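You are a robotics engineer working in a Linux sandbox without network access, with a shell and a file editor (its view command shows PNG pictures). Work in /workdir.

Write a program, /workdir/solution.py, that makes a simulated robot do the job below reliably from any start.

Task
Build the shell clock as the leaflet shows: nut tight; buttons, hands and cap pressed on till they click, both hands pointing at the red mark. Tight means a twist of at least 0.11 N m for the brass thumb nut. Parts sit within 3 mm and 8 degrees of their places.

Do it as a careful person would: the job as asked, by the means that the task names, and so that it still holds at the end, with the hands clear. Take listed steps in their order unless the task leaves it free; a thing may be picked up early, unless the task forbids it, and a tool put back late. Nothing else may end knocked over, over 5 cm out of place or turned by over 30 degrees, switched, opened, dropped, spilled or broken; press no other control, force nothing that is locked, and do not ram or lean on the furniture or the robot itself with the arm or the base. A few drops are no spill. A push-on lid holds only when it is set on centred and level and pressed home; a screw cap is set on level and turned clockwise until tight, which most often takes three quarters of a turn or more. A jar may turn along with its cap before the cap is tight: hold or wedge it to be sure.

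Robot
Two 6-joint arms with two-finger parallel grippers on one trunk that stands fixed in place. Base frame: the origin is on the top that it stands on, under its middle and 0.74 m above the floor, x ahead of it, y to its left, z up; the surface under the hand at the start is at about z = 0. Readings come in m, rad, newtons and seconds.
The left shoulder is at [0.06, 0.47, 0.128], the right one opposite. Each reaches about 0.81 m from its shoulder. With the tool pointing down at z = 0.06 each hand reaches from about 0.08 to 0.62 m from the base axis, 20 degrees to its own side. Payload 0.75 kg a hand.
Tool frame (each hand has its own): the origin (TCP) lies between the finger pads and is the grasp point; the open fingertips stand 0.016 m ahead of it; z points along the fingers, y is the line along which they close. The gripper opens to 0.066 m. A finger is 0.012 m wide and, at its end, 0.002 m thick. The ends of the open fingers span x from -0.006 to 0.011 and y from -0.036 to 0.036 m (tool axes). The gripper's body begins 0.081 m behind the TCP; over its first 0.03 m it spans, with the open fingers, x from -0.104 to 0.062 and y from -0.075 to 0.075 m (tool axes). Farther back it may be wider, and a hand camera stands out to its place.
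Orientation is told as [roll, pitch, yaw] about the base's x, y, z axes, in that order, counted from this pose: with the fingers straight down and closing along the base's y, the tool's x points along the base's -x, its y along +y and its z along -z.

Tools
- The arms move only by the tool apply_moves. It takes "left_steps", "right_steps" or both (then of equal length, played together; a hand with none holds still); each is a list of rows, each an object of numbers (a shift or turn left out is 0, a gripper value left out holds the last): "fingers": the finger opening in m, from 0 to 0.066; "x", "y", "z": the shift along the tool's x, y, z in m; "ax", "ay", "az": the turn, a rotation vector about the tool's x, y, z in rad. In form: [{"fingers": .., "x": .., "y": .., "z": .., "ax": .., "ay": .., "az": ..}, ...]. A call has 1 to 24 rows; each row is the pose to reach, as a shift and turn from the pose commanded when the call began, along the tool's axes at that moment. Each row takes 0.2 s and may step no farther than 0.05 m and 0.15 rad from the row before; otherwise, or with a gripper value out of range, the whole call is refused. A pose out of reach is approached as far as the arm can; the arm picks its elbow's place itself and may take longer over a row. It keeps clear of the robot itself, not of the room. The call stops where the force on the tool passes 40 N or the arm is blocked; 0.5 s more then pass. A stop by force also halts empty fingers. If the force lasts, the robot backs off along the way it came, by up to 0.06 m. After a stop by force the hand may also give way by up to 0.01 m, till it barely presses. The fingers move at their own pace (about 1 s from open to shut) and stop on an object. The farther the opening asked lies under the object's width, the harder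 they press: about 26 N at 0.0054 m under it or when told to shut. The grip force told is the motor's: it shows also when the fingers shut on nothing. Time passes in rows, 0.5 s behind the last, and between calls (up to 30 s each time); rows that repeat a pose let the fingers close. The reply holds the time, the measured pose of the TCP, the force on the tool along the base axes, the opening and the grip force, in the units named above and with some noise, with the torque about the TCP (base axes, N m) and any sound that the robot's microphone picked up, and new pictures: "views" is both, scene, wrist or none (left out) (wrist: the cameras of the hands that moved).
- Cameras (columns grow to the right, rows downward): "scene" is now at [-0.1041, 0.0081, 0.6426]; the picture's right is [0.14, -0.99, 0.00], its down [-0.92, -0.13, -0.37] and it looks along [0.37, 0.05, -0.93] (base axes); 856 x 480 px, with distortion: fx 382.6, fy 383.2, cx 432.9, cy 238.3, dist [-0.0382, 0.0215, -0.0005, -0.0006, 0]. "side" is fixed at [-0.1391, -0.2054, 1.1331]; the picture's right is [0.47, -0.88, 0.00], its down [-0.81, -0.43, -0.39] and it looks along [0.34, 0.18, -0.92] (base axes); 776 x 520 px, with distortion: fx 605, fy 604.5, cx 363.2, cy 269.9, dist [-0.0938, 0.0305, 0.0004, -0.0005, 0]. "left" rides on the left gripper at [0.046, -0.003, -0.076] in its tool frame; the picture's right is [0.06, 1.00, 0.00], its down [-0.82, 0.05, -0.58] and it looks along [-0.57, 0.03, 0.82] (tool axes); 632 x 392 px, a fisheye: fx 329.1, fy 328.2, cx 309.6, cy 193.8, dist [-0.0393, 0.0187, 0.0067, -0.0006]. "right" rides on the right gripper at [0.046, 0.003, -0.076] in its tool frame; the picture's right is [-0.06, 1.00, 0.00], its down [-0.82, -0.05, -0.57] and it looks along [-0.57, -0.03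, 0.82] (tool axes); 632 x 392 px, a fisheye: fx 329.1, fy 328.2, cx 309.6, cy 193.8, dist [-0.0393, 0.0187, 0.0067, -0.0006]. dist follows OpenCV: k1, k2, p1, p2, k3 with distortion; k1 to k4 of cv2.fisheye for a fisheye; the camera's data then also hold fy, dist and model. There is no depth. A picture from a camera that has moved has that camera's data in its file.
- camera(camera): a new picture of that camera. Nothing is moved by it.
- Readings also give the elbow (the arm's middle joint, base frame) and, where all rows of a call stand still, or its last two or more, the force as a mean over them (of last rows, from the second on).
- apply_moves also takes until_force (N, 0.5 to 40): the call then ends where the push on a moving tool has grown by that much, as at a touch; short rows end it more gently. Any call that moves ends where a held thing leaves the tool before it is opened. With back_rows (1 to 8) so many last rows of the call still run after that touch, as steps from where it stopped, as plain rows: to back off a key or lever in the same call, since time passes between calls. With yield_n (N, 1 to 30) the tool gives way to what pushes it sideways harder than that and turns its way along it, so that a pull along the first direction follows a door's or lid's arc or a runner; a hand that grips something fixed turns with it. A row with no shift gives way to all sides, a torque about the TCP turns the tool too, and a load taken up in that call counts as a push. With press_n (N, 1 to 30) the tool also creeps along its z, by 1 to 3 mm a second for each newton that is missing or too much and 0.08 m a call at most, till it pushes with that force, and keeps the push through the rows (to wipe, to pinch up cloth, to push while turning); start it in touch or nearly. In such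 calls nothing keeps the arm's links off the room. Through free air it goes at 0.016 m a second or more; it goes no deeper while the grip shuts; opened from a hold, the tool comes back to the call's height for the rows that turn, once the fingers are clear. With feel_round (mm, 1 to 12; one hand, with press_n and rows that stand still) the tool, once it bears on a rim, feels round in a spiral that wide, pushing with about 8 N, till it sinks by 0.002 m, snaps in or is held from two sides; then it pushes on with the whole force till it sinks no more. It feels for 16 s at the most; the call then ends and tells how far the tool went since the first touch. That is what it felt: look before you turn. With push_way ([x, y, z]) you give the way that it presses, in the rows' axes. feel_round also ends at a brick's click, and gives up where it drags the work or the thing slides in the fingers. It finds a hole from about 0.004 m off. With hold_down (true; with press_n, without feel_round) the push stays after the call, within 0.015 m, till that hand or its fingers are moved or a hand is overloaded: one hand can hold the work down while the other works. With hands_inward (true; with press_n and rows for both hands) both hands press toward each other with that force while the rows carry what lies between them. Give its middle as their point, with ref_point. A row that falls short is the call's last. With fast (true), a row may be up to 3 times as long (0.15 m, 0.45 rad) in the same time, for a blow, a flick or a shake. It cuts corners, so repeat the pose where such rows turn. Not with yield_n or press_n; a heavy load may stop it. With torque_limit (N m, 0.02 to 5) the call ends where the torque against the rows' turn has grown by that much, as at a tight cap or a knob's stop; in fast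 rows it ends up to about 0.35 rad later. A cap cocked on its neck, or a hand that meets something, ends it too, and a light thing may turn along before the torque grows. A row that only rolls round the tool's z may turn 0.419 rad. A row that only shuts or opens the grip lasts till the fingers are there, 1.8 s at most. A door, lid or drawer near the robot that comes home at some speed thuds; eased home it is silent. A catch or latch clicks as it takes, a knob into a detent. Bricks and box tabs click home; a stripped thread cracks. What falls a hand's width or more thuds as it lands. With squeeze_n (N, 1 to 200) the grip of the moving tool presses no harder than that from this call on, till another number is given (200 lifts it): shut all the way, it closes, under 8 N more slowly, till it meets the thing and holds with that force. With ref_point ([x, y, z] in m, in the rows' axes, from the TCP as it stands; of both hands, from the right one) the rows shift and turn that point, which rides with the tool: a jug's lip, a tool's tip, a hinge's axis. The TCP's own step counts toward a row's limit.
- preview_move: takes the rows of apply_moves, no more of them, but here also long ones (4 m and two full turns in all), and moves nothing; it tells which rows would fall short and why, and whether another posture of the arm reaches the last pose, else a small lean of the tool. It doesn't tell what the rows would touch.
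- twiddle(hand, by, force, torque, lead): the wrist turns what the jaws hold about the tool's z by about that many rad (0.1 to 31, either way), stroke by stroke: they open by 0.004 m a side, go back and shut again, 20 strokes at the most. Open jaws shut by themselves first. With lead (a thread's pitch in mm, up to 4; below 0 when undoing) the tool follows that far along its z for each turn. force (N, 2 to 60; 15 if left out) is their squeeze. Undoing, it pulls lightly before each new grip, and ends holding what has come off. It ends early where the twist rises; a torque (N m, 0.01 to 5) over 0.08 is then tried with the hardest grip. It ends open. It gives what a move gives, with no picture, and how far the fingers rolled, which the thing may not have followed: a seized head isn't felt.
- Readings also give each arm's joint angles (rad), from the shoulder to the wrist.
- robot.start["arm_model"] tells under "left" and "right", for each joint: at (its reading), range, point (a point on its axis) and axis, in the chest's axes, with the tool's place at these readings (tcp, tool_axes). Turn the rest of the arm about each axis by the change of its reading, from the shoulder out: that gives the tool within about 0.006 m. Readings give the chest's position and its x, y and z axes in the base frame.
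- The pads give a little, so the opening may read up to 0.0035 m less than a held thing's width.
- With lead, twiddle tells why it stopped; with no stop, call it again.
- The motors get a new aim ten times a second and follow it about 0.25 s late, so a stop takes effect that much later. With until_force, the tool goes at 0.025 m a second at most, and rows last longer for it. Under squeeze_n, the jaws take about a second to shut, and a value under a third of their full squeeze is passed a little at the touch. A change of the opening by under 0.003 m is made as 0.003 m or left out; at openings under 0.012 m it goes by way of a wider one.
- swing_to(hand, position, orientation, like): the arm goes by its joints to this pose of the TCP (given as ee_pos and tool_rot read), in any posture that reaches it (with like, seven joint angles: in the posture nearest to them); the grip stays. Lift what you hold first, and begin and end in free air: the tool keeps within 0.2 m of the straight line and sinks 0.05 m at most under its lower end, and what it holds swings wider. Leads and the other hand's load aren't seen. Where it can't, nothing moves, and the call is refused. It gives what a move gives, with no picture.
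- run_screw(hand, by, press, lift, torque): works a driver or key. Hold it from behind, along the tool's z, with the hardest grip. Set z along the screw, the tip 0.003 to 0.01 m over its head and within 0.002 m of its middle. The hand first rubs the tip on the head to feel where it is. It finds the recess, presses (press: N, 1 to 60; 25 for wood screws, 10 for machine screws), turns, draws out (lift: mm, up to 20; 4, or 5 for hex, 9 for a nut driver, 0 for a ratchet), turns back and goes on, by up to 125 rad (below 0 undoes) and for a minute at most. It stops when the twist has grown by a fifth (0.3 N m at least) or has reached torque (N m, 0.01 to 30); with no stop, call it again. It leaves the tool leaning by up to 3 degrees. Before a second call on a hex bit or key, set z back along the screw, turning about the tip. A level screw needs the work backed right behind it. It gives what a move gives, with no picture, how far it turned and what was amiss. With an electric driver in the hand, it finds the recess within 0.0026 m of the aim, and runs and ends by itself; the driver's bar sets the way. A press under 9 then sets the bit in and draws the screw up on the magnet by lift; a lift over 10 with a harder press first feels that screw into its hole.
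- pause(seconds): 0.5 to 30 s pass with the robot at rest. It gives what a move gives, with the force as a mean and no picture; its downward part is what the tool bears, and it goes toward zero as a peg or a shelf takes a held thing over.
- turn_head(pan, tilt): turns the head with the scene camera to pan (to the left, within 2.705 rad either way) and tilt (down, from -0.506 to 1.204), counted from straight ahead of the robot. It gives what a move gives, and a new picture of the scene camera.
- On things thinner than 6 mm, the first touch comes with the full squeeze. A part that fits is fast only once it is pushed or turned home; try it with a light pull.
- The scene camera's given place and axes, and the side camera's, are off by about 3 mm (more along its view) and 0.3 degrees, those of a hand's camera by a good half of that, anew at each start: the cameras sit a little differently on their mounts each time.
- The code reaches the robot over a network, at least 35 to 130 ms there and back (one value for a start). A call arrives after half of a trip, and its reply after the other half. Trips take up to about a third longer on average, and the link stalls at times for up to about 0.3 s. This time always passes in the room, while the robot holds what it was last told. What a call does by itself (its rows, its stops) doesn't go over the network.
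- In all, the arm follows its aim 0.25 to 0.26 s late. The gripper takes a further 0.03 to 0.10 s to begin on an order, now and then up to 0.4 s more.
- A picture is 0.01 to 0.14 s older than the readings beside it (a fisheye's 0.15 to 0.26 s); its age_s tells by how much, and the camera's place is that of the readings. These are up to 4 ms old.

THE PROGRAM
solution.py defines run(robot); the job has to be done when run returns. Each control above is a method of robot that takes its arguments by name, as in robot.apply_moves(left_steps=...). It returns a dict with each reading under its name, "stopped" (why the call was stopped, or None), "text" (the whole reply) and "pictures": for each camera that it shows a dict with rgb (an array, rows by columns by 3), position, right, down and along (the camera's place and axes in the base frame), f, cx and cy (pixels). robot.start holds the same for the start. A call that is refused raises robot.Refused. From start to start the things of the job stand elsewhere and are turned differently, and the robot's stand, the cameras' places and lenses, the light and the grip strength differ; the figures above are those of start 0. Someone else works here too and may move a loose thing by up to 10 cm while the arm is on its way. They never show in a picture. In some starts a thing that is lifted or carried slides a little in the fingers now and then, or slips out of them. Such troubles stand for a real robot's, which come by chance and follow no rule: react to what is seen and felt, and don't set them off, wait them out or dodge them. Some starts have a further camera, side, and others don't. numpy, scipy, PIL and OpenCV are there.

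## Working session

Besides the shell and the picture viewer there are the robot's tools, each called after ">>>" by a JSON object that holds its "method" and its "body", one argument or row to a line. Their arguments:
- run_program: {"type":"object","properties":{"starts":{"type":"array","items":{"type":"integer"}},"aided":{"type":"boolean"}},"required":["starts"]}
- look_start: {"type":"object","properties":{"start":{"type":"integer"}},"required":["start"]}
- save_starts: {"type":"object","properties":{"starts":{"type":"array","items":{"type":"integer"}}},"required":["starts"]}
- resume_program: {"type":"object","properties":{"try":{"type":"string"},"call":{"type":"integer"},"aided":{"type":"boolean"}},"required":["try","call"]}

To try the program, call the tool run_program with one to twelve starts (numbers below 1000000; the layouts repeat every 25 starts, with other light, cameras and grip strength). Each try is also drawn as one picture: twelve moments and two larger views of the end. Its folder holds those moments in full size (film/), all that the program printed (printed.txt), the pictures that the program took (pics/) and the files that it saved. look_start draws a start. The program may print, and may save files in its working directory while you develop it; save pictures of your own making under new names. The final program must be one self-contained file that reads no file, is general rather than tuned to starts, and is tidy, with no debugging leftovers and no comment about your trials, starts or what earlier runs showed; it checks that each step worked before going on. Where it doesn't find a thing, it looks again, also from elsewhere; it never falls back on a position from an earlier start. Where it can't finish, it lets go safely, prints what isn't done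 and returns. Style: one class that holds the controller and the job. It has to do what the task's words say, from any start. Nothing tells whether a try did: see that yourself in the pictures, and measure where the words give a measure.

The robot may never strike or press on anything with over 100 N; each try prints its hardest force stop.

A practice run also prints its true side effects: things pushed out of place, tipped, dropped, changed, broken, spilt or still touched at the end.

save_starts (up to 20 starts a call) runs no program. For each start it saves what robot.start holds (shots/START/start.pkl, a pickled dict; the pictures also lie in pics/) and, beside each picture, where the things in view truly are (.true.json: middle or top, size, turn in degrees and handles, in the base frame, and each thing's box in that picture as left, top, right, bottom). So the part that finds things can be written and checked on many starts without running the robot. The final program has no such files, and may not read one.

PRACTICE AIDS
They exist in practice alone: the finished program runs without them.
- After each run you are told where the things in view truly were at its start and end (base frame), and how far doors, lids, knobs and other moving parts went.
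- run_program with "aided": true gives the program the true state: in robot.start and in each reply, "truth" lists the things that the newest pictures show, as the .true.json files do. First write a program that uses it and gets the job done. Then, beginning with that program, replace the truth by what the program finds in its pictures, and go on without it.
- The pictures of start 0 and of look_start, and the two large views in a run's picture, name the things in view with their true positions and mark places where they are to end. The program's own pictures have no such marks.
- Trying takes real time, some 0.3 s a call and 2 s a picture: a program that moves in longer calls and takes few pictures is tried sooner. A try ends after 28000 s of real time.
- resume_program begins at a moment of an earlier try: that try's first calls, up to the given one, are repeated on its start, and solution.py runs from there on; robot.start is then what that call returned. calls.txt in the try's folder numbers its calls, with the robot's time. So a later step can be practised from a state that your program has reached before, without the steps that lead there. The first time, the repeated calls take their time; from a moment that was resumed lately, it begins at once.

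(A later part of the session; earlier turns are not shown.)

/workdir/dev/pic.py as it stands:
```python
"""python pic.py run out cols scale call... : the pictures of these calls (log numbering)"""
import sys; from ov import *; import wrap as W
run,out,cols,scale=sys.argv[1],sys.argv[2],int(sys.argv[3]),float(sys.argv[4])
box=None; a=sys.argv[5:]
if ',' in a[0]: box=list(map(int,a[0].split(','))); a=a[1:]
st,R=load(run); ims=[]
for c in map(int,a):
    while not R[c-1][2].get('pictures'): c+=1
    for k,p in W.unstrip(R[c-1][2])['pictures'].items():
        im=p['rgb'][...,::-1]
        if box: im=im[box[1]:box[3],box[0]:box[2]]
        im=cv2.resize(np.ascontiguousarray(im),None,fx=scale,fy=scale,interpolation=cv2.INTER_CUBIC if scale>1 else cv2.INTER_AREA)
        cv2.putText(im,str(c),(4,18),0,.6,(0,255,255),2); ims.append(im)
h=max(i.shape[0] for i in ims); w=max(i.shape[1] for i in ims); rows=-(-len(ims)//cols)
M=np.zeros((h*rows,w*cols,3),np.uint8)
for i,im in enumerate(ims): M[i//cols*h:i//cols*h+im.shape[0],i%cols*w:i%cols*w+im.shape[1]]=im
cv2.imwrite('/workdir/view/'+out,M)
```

```bash
cd /workdir; awk '$1>=140 && $1<=360' runs/018_start1/log.txt | grep "  off\|TEXT\|NOTE\|torque_limit" | cut -c1-170; cat runs/018_start1/printed.txt | tail -30 | cut -c1-250
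```

```text
 147   off [-10.7   2.3   5.2 -36.7  64.8 -21.8] face [341.4  54.1  14.7]
 147 NOTE truth brass thumb nut [346.0  44.0  61.0] -146.0 tilt 0 [0.057, 0.065]
 151   off [-11.2   2.0   5.5 -36.7  64.7 -21.6] face [341.4  54.0  14.5]
 158 screw held-seat [-0.9  0.6 -1.2] F [ 1.4 -2.9  7.3] T 0.10 J7 -2.21 op 22.4 {'torque_limit': 0.08}
 163   off [-11.1   2.4   5.2 -36.9  64.7 -21.6] face [341.0  55.6  13.0]
 170 screw held-seat [-0.6 -0.1 -1.5] F [ 2.8 -2.9  9.8] T 0.08 J7 -2.21 op 22.4 {'torque_limit': 0.08}
 175   off [-11.0   2.4   5.3 -37.3  64.8 -21.4] face [340.6  55.7  14.2]
 181 screw held-seat [-0.6  0.1 -1.5] F [ 1.8 -3.5  9.7] T 0.11 J7 -2.21 op 22.4 {'torque_limit': 0.08}
 186   off [-11.0   2.5   5.3 -37.3  64.9 -21.4] face [340.3  56.6  12.9]
 193 screw held-seat [-0.1 -0.4 -2.3] F [ 3.5 -5.1  9.0] T 0.10 J7 -2.21 op 22.4 {'torque_limit': 0.08}
 198   off [-10.9   2.5   5.1 -37.5  65.2 -21.2] face [340.1  57.7  13.3]
 204 screw held-seat [-0.6 -0.2 -1.4] F [ 1.7 -3.8  9.9] T 0.08 J7 -2.21 op 22.4 {'torque_limit': 0.08}
 209   off [-10.9   2.5   4.7 -37.6  65.4 -21.2] face [339.9  59.1  11.9]
 215 screw held-seat [-4.1  1.3 -2.5] F [ 0.4 -1.3 11.0] T 0.05 J7 -2.21 op 22.0 {'torque_limit': 0.08}
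 220   off [-10.9   2.5   5.0 -37.6  65.0 -21.2] face [338.1  60.6   4.2]
 228 screw held-seat [-2.1  0.4 -1.5] F [-1.4 -0.4 10.0] T 0.10 J7 -2.22 op 22.0 {'torque_limit': 0.08}
 233   off [-10.9   2.4   5.1 -37.6  64.9 -21.1] face [337.7  61.4   1.4]
 240 screw held-seat [ 0.5 -0.3 -2.3] F [ 2.2 -2.7  9.3] T 0.10 J7 -2.21 op 22.4 {'torque_limit': 0.08}
 245   off [-10.8   2.6   5.5 -37.6  64.7 -21.1] face [337.4  61.7  -1.0]
 250 TEXT ['stopped in row 3 (left hand): the torque grew by the amount asked; the commanded pose is now the measured one']
 250 screw held-seat [-0.1  0.1 -3.0] F [-1.8  1.3 -0.6] T -0.14 J7 2.49 op 22.4 {'torque_limit': 0.08}
 293   off [-11.1   3.7   3.3 -37.6  65.9 -21.9] face [337.3  62.4  -6.7]
 301 TEXT ['stopped in row 2 (left hand): the torque grew by the amount asked; the commanded pose is now the measured one']
 301 screw held-seat [-0.4  0.3 -1.0] F [ 1.2 -0.7 -1.0] T -0.11 J7 2.73 op 23.6 {'torque_limit': 0.08}
 344   off [-11.1   3.2   3.7 -37.5  65.5 -21.8] face [337.1  62.9  -9.6]
 350 TEXT ['stopped in row 3 (left hand): the torque grew by the amount asked; the commanded pose is now the measured one']
 350 screw held-seat [-0.1 -0.0 -0.9] F [ 0.5 -0.6  1.0] T -0.17 J7 2.71 op 22.4 {'torque_limit': 0.08}
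 355   off [-11.3   3.8   2.8 -37.2  65.7 -23.0] face [336.4  63.2 -10.8]
 355 NOTE truth brass thumb nut [341.0  53.0  57.0] 76.0 tilt 0 [0.053, 0.061]
done 6 calls 484 t 958.2 cpu 33
```

```bash
cd /workdir; awk '$1>=18 && $1<=60' runs/018_start14/log.txt | cut -c1-200; ls runs/018_start14/ov
```

```text
  18 survey True face [ 346.4 -176.0 1415.8] san:0.4 sta:1.0 sca:0.9 sca:0.9 sca:1.2 coc:0.8 coc:0.8 coc:0.8 coc:1.0 sea:1.6 sea:1.8 sea:2.0 sea:2.2 was:0.4 nut:1.9 hou:1.2 min:1.4 cap:0.7 ?:inf ?:inf
  18 PLAN ('hour hand', None) t=32 right cost 0.3 at [ 182.2 -316.4   12.0] turn 38 tilt 0 spot None cpu 0.1
  20 align x1 True [2.7 2.6 3.9] lag [0.0 0.0 0.0 0.0 0.0 0.0]
  21 fit 7 sight_thing 0.82 n109 [ -3.8  -0.9   0.3 351.0 324.7 118.5]
  21 inspect -> True
  21 replan ('hour hand', None) t=39 right cost 2.3 at [ 183.0 -313.2   12.0] turn 49 tilt 0 spot [220.0  20.0  12.0] cpu 2.1
  25 align x3 True [-0.8  0.5 -0.4] lag [ 2.2  6.5  8.9  1.5 -2.7  1.6]
  26 fit 8 sight_thing 0.83 n112 [ -1.2   1.1  -0.1 380.0 247.8 -46.7]
  28 align x2 True [ 0.8 -0.2 -0.4] lag [-2.0  8.2  7.3 -2.5 -2.9  2.2]
  29 sink tip [ 184.5 -312.3   14.1] F [-0.7  0.8  1.7] T 0.03 op 28.0/0 
  30 sink tip [ 184.6 -312.2   13.6] F [0.2 0.5 5.6] T 0.05 op 28.0/0 
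  31 sink tip [ 184.6 -312.2   13.4] F [-2.2 -1.8 17.4] T -0.05 op 28.0/0 
  31 sink -> True
  32 pick tip [ 183.7 -310.5   13.6] F [-2.8 -1.3 15.5] T 0.03 op 0.0/25 
  33 pick held-seat [-161.3  136.9  -51.4] F [ 1.2 -4.0 16.6] T 0.10 J7 0.02 op 9.6 
  34 pick -> False
  34 STEP ('hour hand', None) False
  36 survey True face [ 346.4 -176.0 1415.8] san:0.3 sta:1.1 sca:0.8 sca:0.9 sca:1.2 coc:0.6 coc:0.7 coc:0.8 coc:0.9 sea:1.6 sea:1.8 sea:2.0 sea:2.1 was:0.5 nut:1.8 hou:1.5 min:1.4 cap:0.7 ?:inf ?:inf
  36 PLAN ('hour hand', None) t=73 right cost 4.1 at [ 169.2 -320.4    0.0] turn 37 tilt 5 spot None cpu 2.7
  38 align x1 True [ 1.5  0.3 -0.2] lag [-2.0  8.2  7.3 -2.5 -2.9  2.2]
  39 fit 9 sight_thing 0.89 n112 [-2.2 -0.5  1.6  2.2  4.1 20.1]
  39 inspect -> True
  39 replan ('hour hand', None) t=82 right cost 5.1 at [ 170.0 -318.3    1.6] turn -151 tilt 20 spot None cpu 2.6
  42 align x1 False [ 0.5 -0.2  1.6] lag [-2.0  8.2  7.3 -2.5 -2.9  2.2]
  42 pick -> False
  42 STEP ('hour hand', None) False
  45 survey True face [ 346.4 -176.0 1415.8] san:0.3 sta:1.1 sca:0.8 sca:0.9 sca:1.2 coc:0.6 coc:0.7 coc:0.8 coc:1.0 sea:1.6 sea:1.8 sea:2.0 sea:2.1 was:0.5 nut:1.8 hou:1.4 min:1.3 cap:0.7 ?:inf ?:inf
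  45 PLAN ('hour hand', None) t=103 right cost 4.1 at [ 169.2 -320.4    0.0] turn 37 tilt 5 spot None cpu 2.8
  47 align x1 True [1.3 1.3 1.2] lag [-2.0  8.2  7.3 -2.5 -2.9  2.2]
  48 fit 10 sight_thing 0.88 n112 [-2.5 -0.5  1.6  0.7  6.4 20.4]
  48 inspect -> True
  48 replan ('hour hand', None) t=113 right cost 5.7 at [ 170.1 -318.1    1.6] turn 28 tilt 0 spot [240.0 -20.0  12.0] cpu 2.7
  50 align x1 False [0.3 0.7 1.4] lag [-2.0  8.2  7.3 -2.5 -2.9  2.2]
  50 pick -> False
  50 STEP ('hour hand', None) False
  52 survey True face [ 346.4 -176.0 1415.8] san:0.3 sta:1.1 sca:0.9 sca:1.0 sca:1.2 coc:0.6 coc:0.7 coc:0.8 coc:0.9 sea:1.6 sea:1.8 sea:2.0 sea:2.0 was:0.4 nut:1.8 hou:1.5 min:1.3 cap:0.7 ?:inf ?:inf
  52 PLAN ('hour hand', None) t=123 right cost 5.1 at [ 169.2 -320.4    0.0] turn 37 tilt 5 spot None cpu 3.0
  54 align x1 True [-0.2  0.6  0.4] lag [-2.0  8.2  7.3 -2.5 -2.9  2.2]
  55 fit 11 sight_thing 0.88 n113 [-2.4 -0.5  1.6  2.3  1.0 18.5]
  55 inspect -> True
  55 replan ('hour hand', None) t=133 right cost 6.2 at [ 170.0 -318.1    1.6] turn -151 tilt 20 spot None cpu 2.4
  58 align x1 False [0.4 0.0 1.7] lag [-2.0  8.2  7.3 -2.5 -2.9  2.2]
  58 pick -> False
  58 STEP ('hour hand', None) False
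0001_calibrate_mount.jpg
0002_sight_face.jpg
0003_sight_face.jpg
0004_calibrate_mount.jpg
0005_sight_face.jpg
0006_sight_face.jpg
0007_sight_thing.jpg
0008_sight_thing.jpg
0009_sight_thing.jpg
0010_sight_thing.jpg
0011_sight_thing.jpg
```

```bash
cd /workdir; for s in 3 2; do echo == $s; grep -n "screw held\|NOTE truth brass\|TEXT.*torque\|pull_tight\|  off" runs/018_start$s/log.txt | awk -F: '{print $2 $3}' | awk '/screw/{f=1} f{print} /pull_tight -> True/{c++} c&&/NOTE/{exit}' | grep -v "  off" | cut -c1-150; done; grep "screw held" runs/018_start1/log.txt | head -2
```

```text
== 3
 106 screw held-seat [-1.6 -0.4  3.1] F [-1.4 -1.2  7.4] T 0.10 J7 2.73 op 22.5 
 109 NOTE truth brass thumb nut [346.0 -56.0  61.0] -171.0 tilt 0 [0.057, 0.065]
 120 screw held-seat [-0.1 -0.2 -1.3] F [-0.3  0.6  7.2] T 0.09 J7 2.22 op 22.5 {'torque_limit' 0.08}
 131 screw held-seat [ 0.6 -1.7 -2.4] F [2.4 1.3 9.0] T 0.13 J7 2.22 op 22.5 {'torque_limit' 0.08}
 143 screw held-seat [ 0.1  1.0 -1.9] F [1.0 0.8 9.0] T 0.10 J7 2.22 op 22.5 {'torque_limit' 0.08}
 155 screw held-seat [ 0.2 -0.7 -1.8] F [ 1.7 -0.5  7.0] T 0.13 J7 2.22 op 23.5 {'torque_limit' 0.08}
 166 screw held-seat [ 0.4 -0.6 -1.5] F [1.9 2.6 9.3] T 0.10 J7 2.22 op 23.9 {'torque_limit' 0.08}
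 179 screw held-seat [ 0.0 -2.0 -2.0] F [-2.3 -4.2  5.1] T 0.12 J7 2.22 op 22.5 {'torque_limit' 0.08}
 191 screw held-seat [-0.1  1.3 -1.3] F [1.3 2.3 8.1] T 0.10 J7 2.22 op 22.3 {'torque_limit' 0.08}
 204 screw held-seat [-0.1 -1.6 -2.6] F [ 0.9 -0.3  9.7] T 0.31 J7 2.21 op 22.3 {'torque_limit' 0.08}
 213 TEXT ['stopped in row 3 (right hand) the torque grew by the amount asked; the commanded pose is now the measured one']
 213 screw held-seat [ 0.9 -0.1 -1.6] F [-1.3 -1.0 -0.8] T -0.25 J7 -2.49 op 22.5 {'torque_limit' 0.08}
 214 screw held-seat [ 1.0 -0.1 -1.8] F [4.0 4.0 6.8] T 0.37 J7 -2.46 op 22.5 
 215 screw held-seat [ 1.0 -0.0 -1.9] F [3.4 3.1 7.3] T 0.42 J7 -2.44 op 22.5 
 215 pull_tight -> True
 218 NOTE truth brass thumb nut [341.0 -59.0  57.0] 128.0 tilt 0 [0.053, 0.061]
== 2
 122 screw held-seat [-1.9 -1.0  4.7] F [-1.1 -2.2 -0.2] T 0.07 J7 2.74 op 22.0 
 125 NOTE truth brass thumb nut [294.0  44.0  61.0] 155.0 tilt 0 [0.057, 0.065]
 139 screw held-seat [ 0.1 -0.9 -1.1] F [0.5 1.0 5.4] T 0.06 J7 2.24 op 22.0 {'torque_limit' 0.08}
 150 screw held-seat [-0.4 -2.6 -1.0] F [-1.2 -5.4  2.1] T 0.11 J7 2.23 op 23.6 {'torque_limit' 0.08}
 164 screw held-seat [ 0.0 -1.8 -0.7] F [1.9 5.0 7.9] T 0.15 J7 2.23 op 23.6 {'torque_limit' 0.08}
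 175 screw held-seat [-0.2 -1.7 -1.9] F [3.5 6.2 6.6] T 0.09 J7 2.23 op 22.0 {'torque_limit' 0.08}
 189 screw held-seat [-1.1 -2.0 -2.2] F [-3.0 -7.2  0.1] T 0.10 J7 2.23 op 22.0 {'torque_limit' 0.08}
 200 screw held-seat [-0.3 -2.7 -2.5] F [2.0 3.5 8.7] T 0.12 J7 2.23 op 22.0 {'torque_limit' 0.08}
 213 TEXT ['stopped in row 11 (right hand) the torque grew by the amount asked; the commanded pose is now the measured one']
 213 screw held-seat [ 0.3 -2.6 -1.1] F [-1.0  0.1 -1.0] T -0.28 J7 1.11 op 22.4 {'torque_limit' 0.08}
 214 screw held-seat [ 0.5 -2.5 -1.1] F [2.9 5.1 4.6] T 0.31 J7 1.14 op 22.4 
 215 screw held-seat [ 0.7 -2.3 -1.1] F [0.9 1.6 0.9] T 0.29 J7 1.17 op 22.4 
 215 pull_tight -> True
 218 NOTE truth brass thumb nut [288.0  33.0  57.0] 66.0 tilt 0 [0.053, 0.061]
 144 screw held-seat [-0.2 -0.3  4.3] F [ 1.1 -3.6  8.9] T 0.09 J7 -2.72 op 22.0 
 158 screw held-seat [-0.9  0.6 -1.2] F [ 1.4 -2.9  7.3] T 0.10 J7 -2.21 op 22.4 {'torque_limit': 0.08}
```

```bash
cd /workdir/dev; python pic.py 018_start14 ../view/a.png 2 1.0 21 26 39 55; python - <<'E'
import cv2,numpy as np
ims=[cv2.resize(cv2.imread(f'/workdir/runs/018_start14/ov/{n:04d}_sight_thing.jpg'),(320,320)) for n in (7,8,9,11)]
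cv2.imwrite('/workdir/view/b.png',np.hstack(ims))
E
```

```text
(no output)
```

View /workdir/view/a.png

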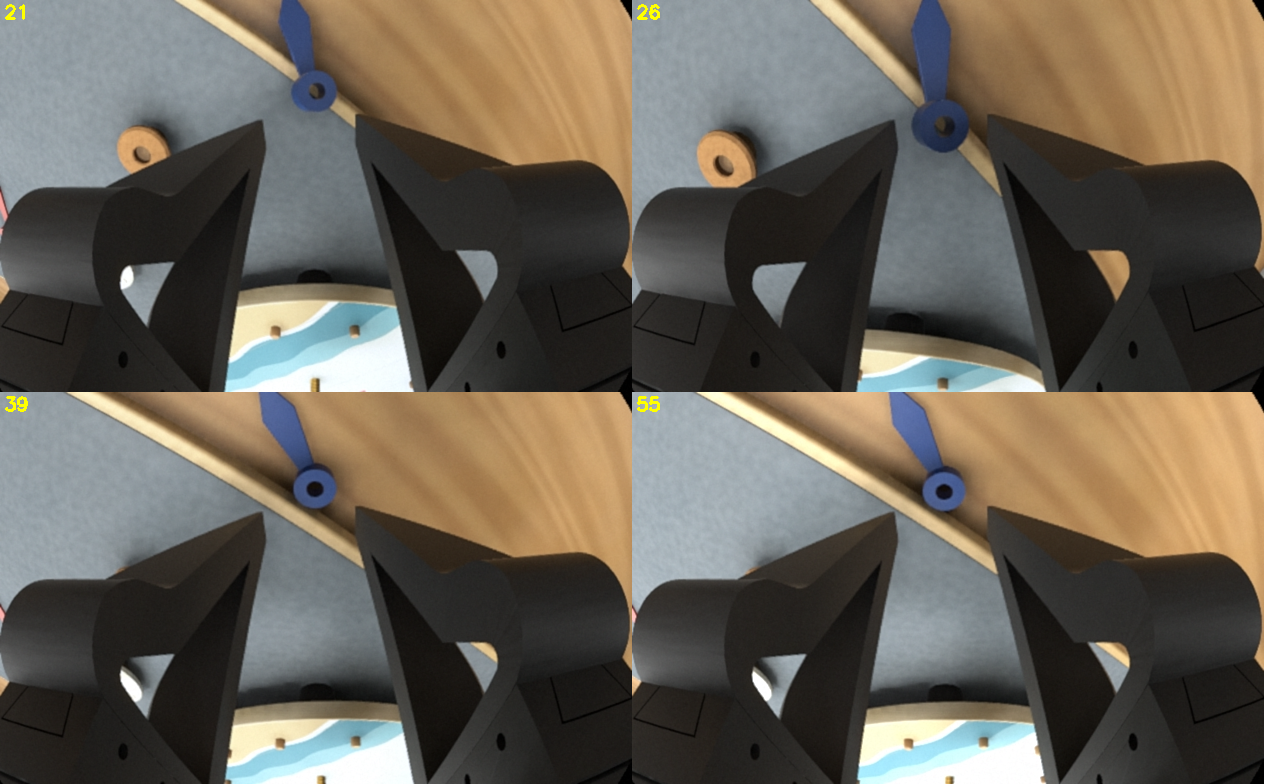

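View /workdir/view/b.png

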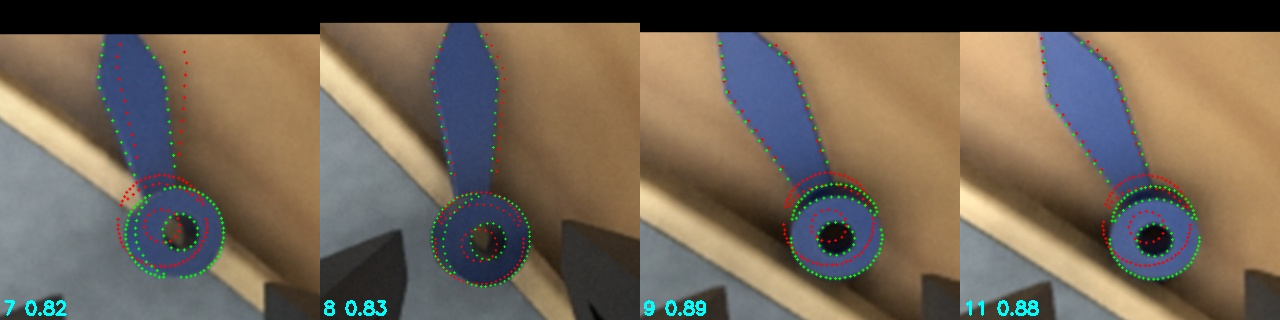

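```bash
cd /workdir; awk '$1>=50 && $1<=108' runs/018_start20/log.txt | cut -c1-180; echo; awk '$1>=40 && $1<=72' runs/018_start0/log.txt | cut -c1-180
```

```text
  50 survey True face [ 318.8  -74.0 1591.7] san:0.2 sta:2.8 sca:0.9 sca:0.9 sca:0.6 coc:0.4 coc:0.6 coc:0.3 coc:1.1 sea:1.3 sea:1.8 sea:1.9 sea:2.0 was:0.7 nut:0.4 min:1.6 cap:0.7
  50 PLAN ('minute hand', None) t=94 right cost 3.4 at [ 365.5 -300.3   12.0] turn 14 tilt 0 spot None cpu 0.2
  52 align x1 True [-0.4  1.1  1.0] lag [-1.8  8.7  7.3  1.6 -0.6  0.9]
  53 fit 16 sight_thing 0.88 n113 [ 0.3 -4.2  0.9  2.5 22.0 76.7]
  53 inspect -> True
  53 replan ('minute hand', None) t=101 right cost 5.6 at [ 364.1 -296.3   12.9] turn 169 tilt 20 spot None cpu 2.7
  56 align x1 True [-0.6 -0.2 -0.7] lag [-1.8  8.7  7.3  1.6 -0.6  0.9]
  57 fit 17 sight_thing 0.83 n119 [-0.4 -0.9  0.9 -7.7 11.8 -1.1]
  59 align x2 True [ 0.7 -1.0  0.7] lag [-2.0 10.2  3.2 -0.5  2.1  0.7]
  60 sink tip [ 365.0 -296.3   18.5] F [ 0.9 -0.1  2.7] T -0.01 op 27.9/0 
  61 sink tip [ 365.1 -296.1   17.3] F [0.5 0.3 2.1] T 0.03 op 27.9/0 
  61 sink -> True
  62 pick tip [ 364.8 -296.3   16.4] F [1.8 0.6 4.6] T -0.02 op 14.4/23 
  63 pick -> True
  65 fit 18 sight_held 0.91 n58 [ -1.6   0.6   1.8  11.7  18.7 -13.9]
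  65 fit 19 sight_face 0.87 n143 [-1.0 -1.4 -0.4 -8.0  5.5  0.5]
  65   off [  8.5  -2.2   0.0 -12.7 -23.3  52.4] face [ 317.6  -73.8 1576.0] held-seat [ -1.7  -0.1  42.4  23.8 -29.9 -17.5]
  67 align x2 True [ 0.5  0.0 -0.0] lag [-0.6 14.5 10.0 -0.3 -6.7 -0.9]
  68 fit 20 sight_held 0.91 n58 [ -1.6   0.6   1.8  12.1  18.9 -15.3]
  68 fit 21 sight_face 0.86 n161 [ 0.3 -0.2  0.3 -2.3  0.9 -0.7]
  68   off [  8.9  -3.1   2.2 -12.4 -24.2  57.6] face [ 317.2  -73.8 1570.8] held-seat [-0.3 -0.4 20.6 -4.5  0.3 -1.8]
  69 descend held-seat [ 3.0 -2.2 16.9] F [-1.3 -2.7 10.3] T 0.04 J7 -0.17 op 14.1 
  69 sink -> False
  71 fit 22 sight_held 0.39 n59 [ 2.3 -1.6 -2.9 19.5 31.0 39.4]
  71 fit 23 sight_held 0.82 n62 [  -7.9    3.6    3.6  168.4  290.7 -151.7]
  71 fit 24 sight_face 0.85 n164 [ 0.1  0.3 -0.0 -1.4  0.8 -1.9]
  71   off [  9.0  -3.3   2.5 -12.2 -24.3  60.8] face [ 316.8  -73.7 1566.0] held-seat [  -7.3    3.0   19.0  263.4 -171.7 -111.8]
  71 insert -> None
  73 fit 25 sight_held 0.89 n58 [ 1.4  0.2  2.5 -5.6  2.5  2.7]
  73 fit 26 sight_face 0.85 n204 [-0.0 -0.8 -0.1 -2.4  1.7 -1.3]
  73   off [ 10.4  -4.6   4.1 -11.9 -25.0  65.0] face [ 316.7  -73.6 1562.4] held-seat [  2.3   3.7  35.7  25.9 -14.8   9.1]
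  77 align x4 True [ 1.0 -0.2 -1.1] lag [-2.7 19.0 14.2 -2.0 -5.7 -0.7]
  78 fit 27 sight_held 0.88 n57 [ 1.3  0.4  2.6 -5.4  0.9  8.0]
  78 fit 28 sight_face 0.85 n186 [ 0.2  0.0  0.2 -1.2  0.3 -2.1]
  78   off [ 10.4  -4.3   4.1 -12.0 -25.1  66.7] face [ 316.6  -73.4 1559.1] held-seat [-0.5 -0.9 19.9  1.1  1.0  6.4]
  79 descend held-seat [ 0.0 -1.8  7.1] F [0.9 1.9 2.0] T 0.00 J7 -0.69 op 14.1 
  80 sink held-seat [ 0.0 -1.8  5.3] F [1.0 1.9 3.8] T -0.03 J7 -0.69 op 14.1 
  81 sink held-seat [-0.2 -1.8  4.8] F [2.0 2.8 3.7] T 0.02 J7 -0.69 op 14.1 
  81 sink -> True
  81 insert -> pose
  82 sink held-seat [ 0.8 -1.5  3.4] F [0.3 1.2 4.0] T -0.01 J7 -0.71 op 14.1 
  83 sink held-seat [ 0.9 -1.6  3.1] F [-0.7 -0.1  6.9] T -0.04 J7 -0.72 op 14.1 
  84 sink held-seat [ 1.1 -1.8  3.2] F [-1.3 -1.1  7.6] T -0.01 J7 -0.72 op 14.1 
  85 sink held-seat [ 1.3 -1.9  3.2] F [-2.2 -2.4  9.9] T 0.03 J7 -0.72 op 14.1 
  85 sink -> False
  86 push_home held-seat [ 1.5 -1.9  3.1] F [-0.3 -1.0 14.3] T -0.03 J7 -0.72 op 14.1 
  87 push_home held-seat [ 1.5 -2.0  2.7] F [-0.4  0.6 16.4] T -0.02 J7 -0.71 op 14.1 
  88 push_home held-seat [ 1.5 -2.1  2.6] F [ 1.3  2.3 19.2] T 0.00 J7 -0.71 op 14.1 
  89 push_home held-seat [ 1.6 -2.1  2.5] F [ 1.6 -1.4  9.7] T 0.08 J7 -0.71 op 14.1 
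  90 finish held-seat [ -3.1   3.3 -10.5] F [-0.2  1.0  1.9] T -0.05 J7 -0.73 op 23.1 
  91 mount -> True
  92 fit 29 sight_face 0.85 n179 [-2.4  1.1  0.0  0.1 -1.2  1.1]
  92   off [ 10.3  -4.2   3.8 -12.4 -24.2  66.0] face [ 315.5  -75.8 1561.2]
  92 fit 30 locate 0.55 n100 [ -0.8  -0.7  -6.5  29.8 -76.4 -55.8]
  92 fit 31 locate 0.36 n80 [  0.9  -0.1   3.0 -43.6 -17.1  -0.0]
  92 locate -> [   -1.0     0.5    -6.5   -22.3   -85.3 -1311.7]
  93 press_top tip [313.6 -75.3  78.3] F [-1.3 -0.8 -2.5] T -0.03 op 6.3/0 
  95 align x2 True [-0.4  0.2 -0.5] lag [ -5.4  15.7  11.1   8.4  -2.4 -11.3]
  96 sink tip [315.1 -75.6  82.6] F [0.3 0.7 1.8] T 0.02 op 6.0/0 
  97 sink tip [315.2 -75.5  79.6] F [0.4 0.4 2.5] T 0.00 op 6.0/0 
  98 sink tip [315.2 -75.5  76.8] F [-0.2 -0.2  2.2] T 0.03 op 6.0/0 
  99 sink tip [315.2 -75.7  75.3] F [-0.3  0.5  2.7] T -0.03 op 6.0/0 
 100 sink tip [315.2 -75.4  74.9] F [-0.5 -0.3  3.0] T -0.01 op 6.0/0 
 100 sink -> True
 101 push_home tip [315.4 -75.2  74.9] F [2.4 4.0 9.5] T 0.11 op 6.0/0 
 102 push_home tip [315.4 -75.3  74.6] F [ 0.7  1.9 16.9] T -0.03 op 6.0/0 
 103 push_home tip [315.5 -75.4  74.6] F [ 2.7  3.8 21.5] T -0.08 op 6.0/0 
 104 push_home tip [315.5 -75.4  74.5] F [ 2.4  3.7 25.9] T -0.12 op 6.0/0 
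 105 push_home tip [315.4 -75.3  74.9] F [2.1 3.3 6.0] T 0.07 op 6.0/0 
 106 press_top -> None
 106 fasten -> False
 106 STEP ('minute hand', None) False
 108 survey True face [ 315.5  -75.8 1561.2] san:0.2 sta:2.7 sca:0.3 sca:0.8 sca:0.7 coc:0.4 coc:0.5 coc:0.7 coc:1.1 sea:1.3 sea:1.7 sea:1.9 sea:2.0 was:0.8 nut:0.5 cap:0.7 ?:inf ?

  40 survey True face [ 182.3   27.6 1585.6] san:0.1 sta:1.7 sca:0.6 sca:0.6 sca:1.1 coc:0.4 coc:0.3 coc:0.3 coc:0.3 sea:0.9 sea:1.3 sea:1.3 sea:1.5 was:0.5 nut:0.7 hou:2.4 min:1.7
  40 PLAN ('hour hand', None) t=89 right cost 0.1 at [325.3 -38.3  12.0] turn 42 tilt 0 spot None cpu 0.1
  42 align x1 True [-0.2 -0.7  0.0] lag [-1.3 11.8  9.2  3.5 -1.5 -3.1]
  43 fit 9 sight_thing 0.90 n116 [  -2.6    1.4    2.1   -4.5  -25.3 -121.2]
  43 inspect -> True
  43 replan ('hour hand', None) t=98 right cost 0.1 at [322.3 -39.1  14.1] turn 35 tilt 0 spot None cpu 0.1
  45 align x1 True [ 0.6  0.0 -0.0] lag [-1.3 11.8  9.2  3.5 -1.5 -3.1]
  46 fit 10 sight_thing 0.88 n118 [  0.3   0.1  -0.3   6.3 -12.9  -2.4]
  47 align x1 True [-0.3 -0.1 -0.1] lag [-1.3 11.8  9.2  3.5 -1.5 -3.1]
  48 sink tip [322.0 -39.3  17.2] F [1.3 0.8 2.2] T -0.01 op 28.1/0 
  49 sink tip [321.8 -39.7  16.1] F [-0.7 -0.6  1.4] T 0.01 op 28.1/0 
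  50 sink tip [322.5 -39.1  14.7] F [0.3 0.9 1.9] T -0.02 op 28.1/0 
  50 sink -> True
  51 pick tip [321.9 -39.4  14.2] F [-3.3 -4.0  2.9] T -0.04 op 14.8/26 
  52 pick -> True
  54 fit 11 sight_held 0.85 n87 [-0.1 -0.3  1.9  2.1 -9.4 13.9]
  54 fit 12 sight_face 0.91 n131 [ 0.2 -0.5 -0.0  0.7 -1.3  0.9]
  54   off [-9.7 -1.7 -9.4 16.1 17.0  2.2] face [ 182.2   27.6 1584.0] held-seat [-2.7  0.5 51.7  2.4 -7.7  7.1]
  57 align x3 True [ 0.6 -0.2  1.3] lag [ 0.4 -2.2  6.8  2.7  1.4  1.3]
  58 fit 13 sight_held 0.83 n68 [ -0.2  -0.3   1.8   6.6   6.2 220.7]
  58 fit 14 sight_face 0.91 n136 [-0.1  0.1  0.2  0.9  0.4 -1.7]
  58   off [ -9.7  -0.6 -10.8  15.5  16.9   2.2] face [ 182.3   27.7 1582.4] held-seat [ -0.2  -0.6  30.0  13.7  -2.9 204.4]
  58 insert -> None
  60 fit 15 sight_held 0.84 n68 [ -0.1  -0.2   1.7   6.3   5.3 222.4]
  60 fit 16 sight_face 0.92 n134 [-0.1  0.3  0.0  0.1  0.3 -0.1]
  60   off [ -9.9  -0.7 -10.6  15.5  16.6   2.2] face [ 182.2   27.7 1582.3] held-seat [-0.9  1.3 50.6 13.4 -7.9  6.2]
  65 align x5 True [-1.1 -1.5 -4.2] lag [-1.0  4.6  8.6  2.5 -1.9 -2.6]
  66 fit 17 sight_held 0.83 n68 [ -0.2  -0.3   1.8   7.5   8.0 225.5]
  66 fit 18 sight_face 0.92 n130 [ 0.1 -0.4 -0.0 -0.3 -0.3 -1.3]
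  66   off [-9.6 -1.1 -9.9 15.7 16.6  2.1] face [ 182.3   27.6 1581.3] held-seat [-1.6  1.5 25.0 11.4 -4.4  3.1]
  67 descend held-seat [ 0.6 -1.1 11.0] F [ 0.9 -0.3  2.4] T 0.04 J7 -0.03 op 14.4 
  68 sink held-seat [ 0.8 -1.1 10.5] F [0.2 0.9 8.0] T -0.02 J7 -0.03 op 14.4 
  68 sink -> False
  70 fit 19 sight_held 0.55 n80 [  0.1  -0.3   1.9   0.1  34.4 -93.2]
  70 fit 20 sight_held 0.60 n79 [  -0.6   -0.3    2.8    0.6   78.4 -120.5]
  70 insert -> None
  70 mount -> False
```

```bash
cd /workdir; for s in 3 2 1 8 18 0; do echo == $s; awk '/PLAN \(.minute/{f=1} /PLAN \(.cap/{f=0} f' runs/018_start$s/log.txt | grep "descend held\|sink held\|push_home\|TEXT\|locate ->" | sed 's/held-seat//; s/ T .*//; s/F \[.* \([-0-9.]*\)\]/F\1/; s/  */ /g; s/\[ /[/' | tr '\n' ';' | cut -c1-1300; echo; done; for s in 3 2 1 8 18 0 20; do grep -h "locate ->" runs/018_start$s/log.txt | tail -4 | sed 's/  */ /g; s/.*->//' | tr '\n' ' '; echo; done
```

```text
== 3
 273 descend [-0.5 -0.4 8.2] F2.2; 274 sink [-0.7 -0.3 6.5] F1.2; 275 sink [-0.5 0.1 6.3] F0.9; 276 sink [-0.3 -0.1 4.6] F0.9; 277 sink [-0.1 0.2 4.2] F6.7; 278 sink [-0.1 0.3 4.2] F8.5; 279 sink [-0.1 0.5 4.2] F9.8; 280 push_home [-0.3 0.5 3.7] F11.3; 281 push_home [-0.3 0.5 3.5] F15.9; 282 TEXT ['heard: snap']; 282 push_home [-0.5 0.3 2.1] F17.6; 283 push_home [-0.5 0.3 2.0] F4.9; 286 locate -> [-0.4 -0.1 2.7 -4.1 3.0 1.0];

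== 2
 296 descend [-0.0 0.6 13.0] F1.9; 297 sink [-0.3 -0.3 8.5] F1.0; 298 sink [-0.1 -0.1 7.5] F1.7; 299 sink [-0.1 -0.1 6.4] F0.4; 300 sink [0.0 -0.1 5.5] F0.5; 301 sink [0.1 0.1 4.9] F1.2; 302 sink [0.1 0.0 3.3] F3.2; 303 sink [0.1 0.0 3.2] F4.5; 304 sink [0.1 0.0 3.1] F8.6; 305 sink [0.1 0.0 3.1] F8.8; 306 sink [0.1 0.1 3.1] F9.2; 307 sink [0.2 0.2 3.1] F9.6; 308 push_home [-0.3 -0.7 3.0] F2.0; 309 push_home [-0.3 -0.7 2.9] F8.5; 310 push_home [-0.3 -0.6 2.7] F12.1; 311 push_home [-0.2 -0.7 3.1] F-0.8; 314 locate -> [-0.6 -0.2 2.0 2.9 31.8 5.6]; 326 push_home tip [286.6 28.2 81.9] F7.0; 327 TEXT ['heard: snap']; 327 push_home tip [286.4 27.9 80.9] F13.6; 328 push_home tip [286.0 27.0 81.0] F7.4;

== 1
 424 descend [-0.3 -0.3 12.4] F3.5; 425 sink [-0.4 -0.2 12.2] F6.8; 428 descend [1.9 1.0 18.4] F9.5; 431 descend [-0.4 -0.7 3.8] F7.8; 432 sink [-0.3 -0.7 3.9] F7.0; 433 sink [-0.2 -0.7 3.8] F9.4; 434 sink [-0.2 -0.6 3.9] F9.9; 435 push_home [0.0 -0.6 3.8] F13.0; 436 TEXT ['heard: snap']; 436 push_home [-0.4 -0.8 2.8] F15.7; 437 push_home [-0.5 -0.7 2.6] F8.7; 440 locate -> [-0.9 -0.9 3.2 -4.4 8.0 12.9];

== 8
 97 descend [-0.4 0.1 9.0] F0.9; 98 sink [-0.3 0.3 7.9] F2.4; 99 sink [-0.3 0.1 6.8] F1.2; 100 sink [-0.3 0.4 5.5] F1.3; 101 sink [-0.2 0.3 4.4] F3.1; 102 sink [0.1 0.7 4.1] F8.9; 103 sink [0.1 0.7 4.1] F11.0; 104 push_home [0.0 0.8 3.9] F14.5; 105 TEXT ['heard: snap']; 105 push_home [-0.2 0.5 3.1] F15.1; 106 push_home [-0.2 0.5 3.1] F7.2; 109 locate -> [-0.0 0.3 2.2 1.7 17.4 -14.1];

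== 18
 66 descend [-0.6 0.7 8.1] F1.6; 67 sink [-0.6 0.4 6.9] F3.1; 68 sink [-0.9 0.2 4.8] F2.5; 69 sink [-0.6 0.1 3.5] F2.8; 70 sink [-0.3 0.5 3.4] F7.3; 71 sink [-0.1 0.5 3.3] F9.2; 72 sink [-0.1 0.6 3.2] F11.4; 73 push_home [-0.1 0.6 3.1] F13.0; 74 TEXT ['heard: snap']; 74 push_home [-0.5 0.0 2.3] F15.6; 75 push_home [-0.4 0.1 2.3] F10.4; 78 locate -> [-0.4 0.2 2.4 6.2 8.2 -0.2];

== 0
 134 descend [-0.7 0.0 9.9] F2.6; 135 sink [-0.8 -0.2 8.0] F1.8; 136 sink [-0.6 -0.1 6.9] F2.4; 137 sink [-0.7 -0.1 5.7] F2.0; 138 sink [-0.4 -0.2 4.3] F3.2; 139 sink [-0.4 -0.2 4.0] F5.4; 140 sink [-0.4 -0.3 4.0] F7.9; 141 sink [-0.2 -0.2 3.8] F11.8; 142 push_home [-0.2 -0.1 3.8] F11.9; 143 TEXT ['heard: snap']; 143 push_home [-0.6 -0.1 1.9] F15.1; 144 push_home [-0.5 -0.0 1.9] F6.9; 147 locate -> [-0.4 0.0 2.3 -1.3 13.1 -6.4];

 [ 0.2 -0.2 0.5 9.7 15.6 -0.0]  [ -0.0 -0.2 1.1 -1.5 -15.9 -0.0]  [-0.4 -0.1 2.7 -4.1 3.0 1.0]  [ 0.3 0.1 2.0 6.3 2.2 -0.0] 
 [ 0.2 0.0 0.2 -3.4 -20.4 0.0]  [ 0.1 -0.2 2.7 1.6 26.1 5.3]  [-0.6 -0.2 2.0 2.9 31.8 5.6]  [-0.1 -0.1 2.1 13.6 4.6 0.0] 
 [-0.1 -0.2 0.5 1.6 -1.7 0.0]  [ -0.1 -0.0 1.0 2.9 -10.4 5.2]  [-0.9 -0.9 3.2 -4.4 8.0 12.9]  [ 0.7 0.4 1.2 14.7 0.6 -0.0] 
 [-0.2 0.1 1.6 -1.8 -7.0 1.8]  [ -0.0 0.3 2.2 1.7 17.4 -14.1]  [ 0.2 0.2 1.5 13.4 0.8 -0.0] 
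 [-0.0 0.1 1.0 12.6 -4.6 -4.4]  [-0.4 0.2 2.4 6.2 8.2 -0.2]  [ 0.1 -0.2 2.4 15.2 -9.2 0.0] 
 [ 0.1 0.2 0.7 5.9 -12.3 -3.7]  [-0.4 0.0 2.3 -1.3 13.1 -6.4]  [ 0.3 0.1 1.3 10.0 -5.0 0.0] 
 [ 0.1 0.2 -7.7 -0.8 15.7 -770.2]  [ 0.0 0.2 -7.5 -4.2 6.3 1361.4]  [ -0.1 0.2 -7.2 -10.0 3.2 -744.9]  None 
```

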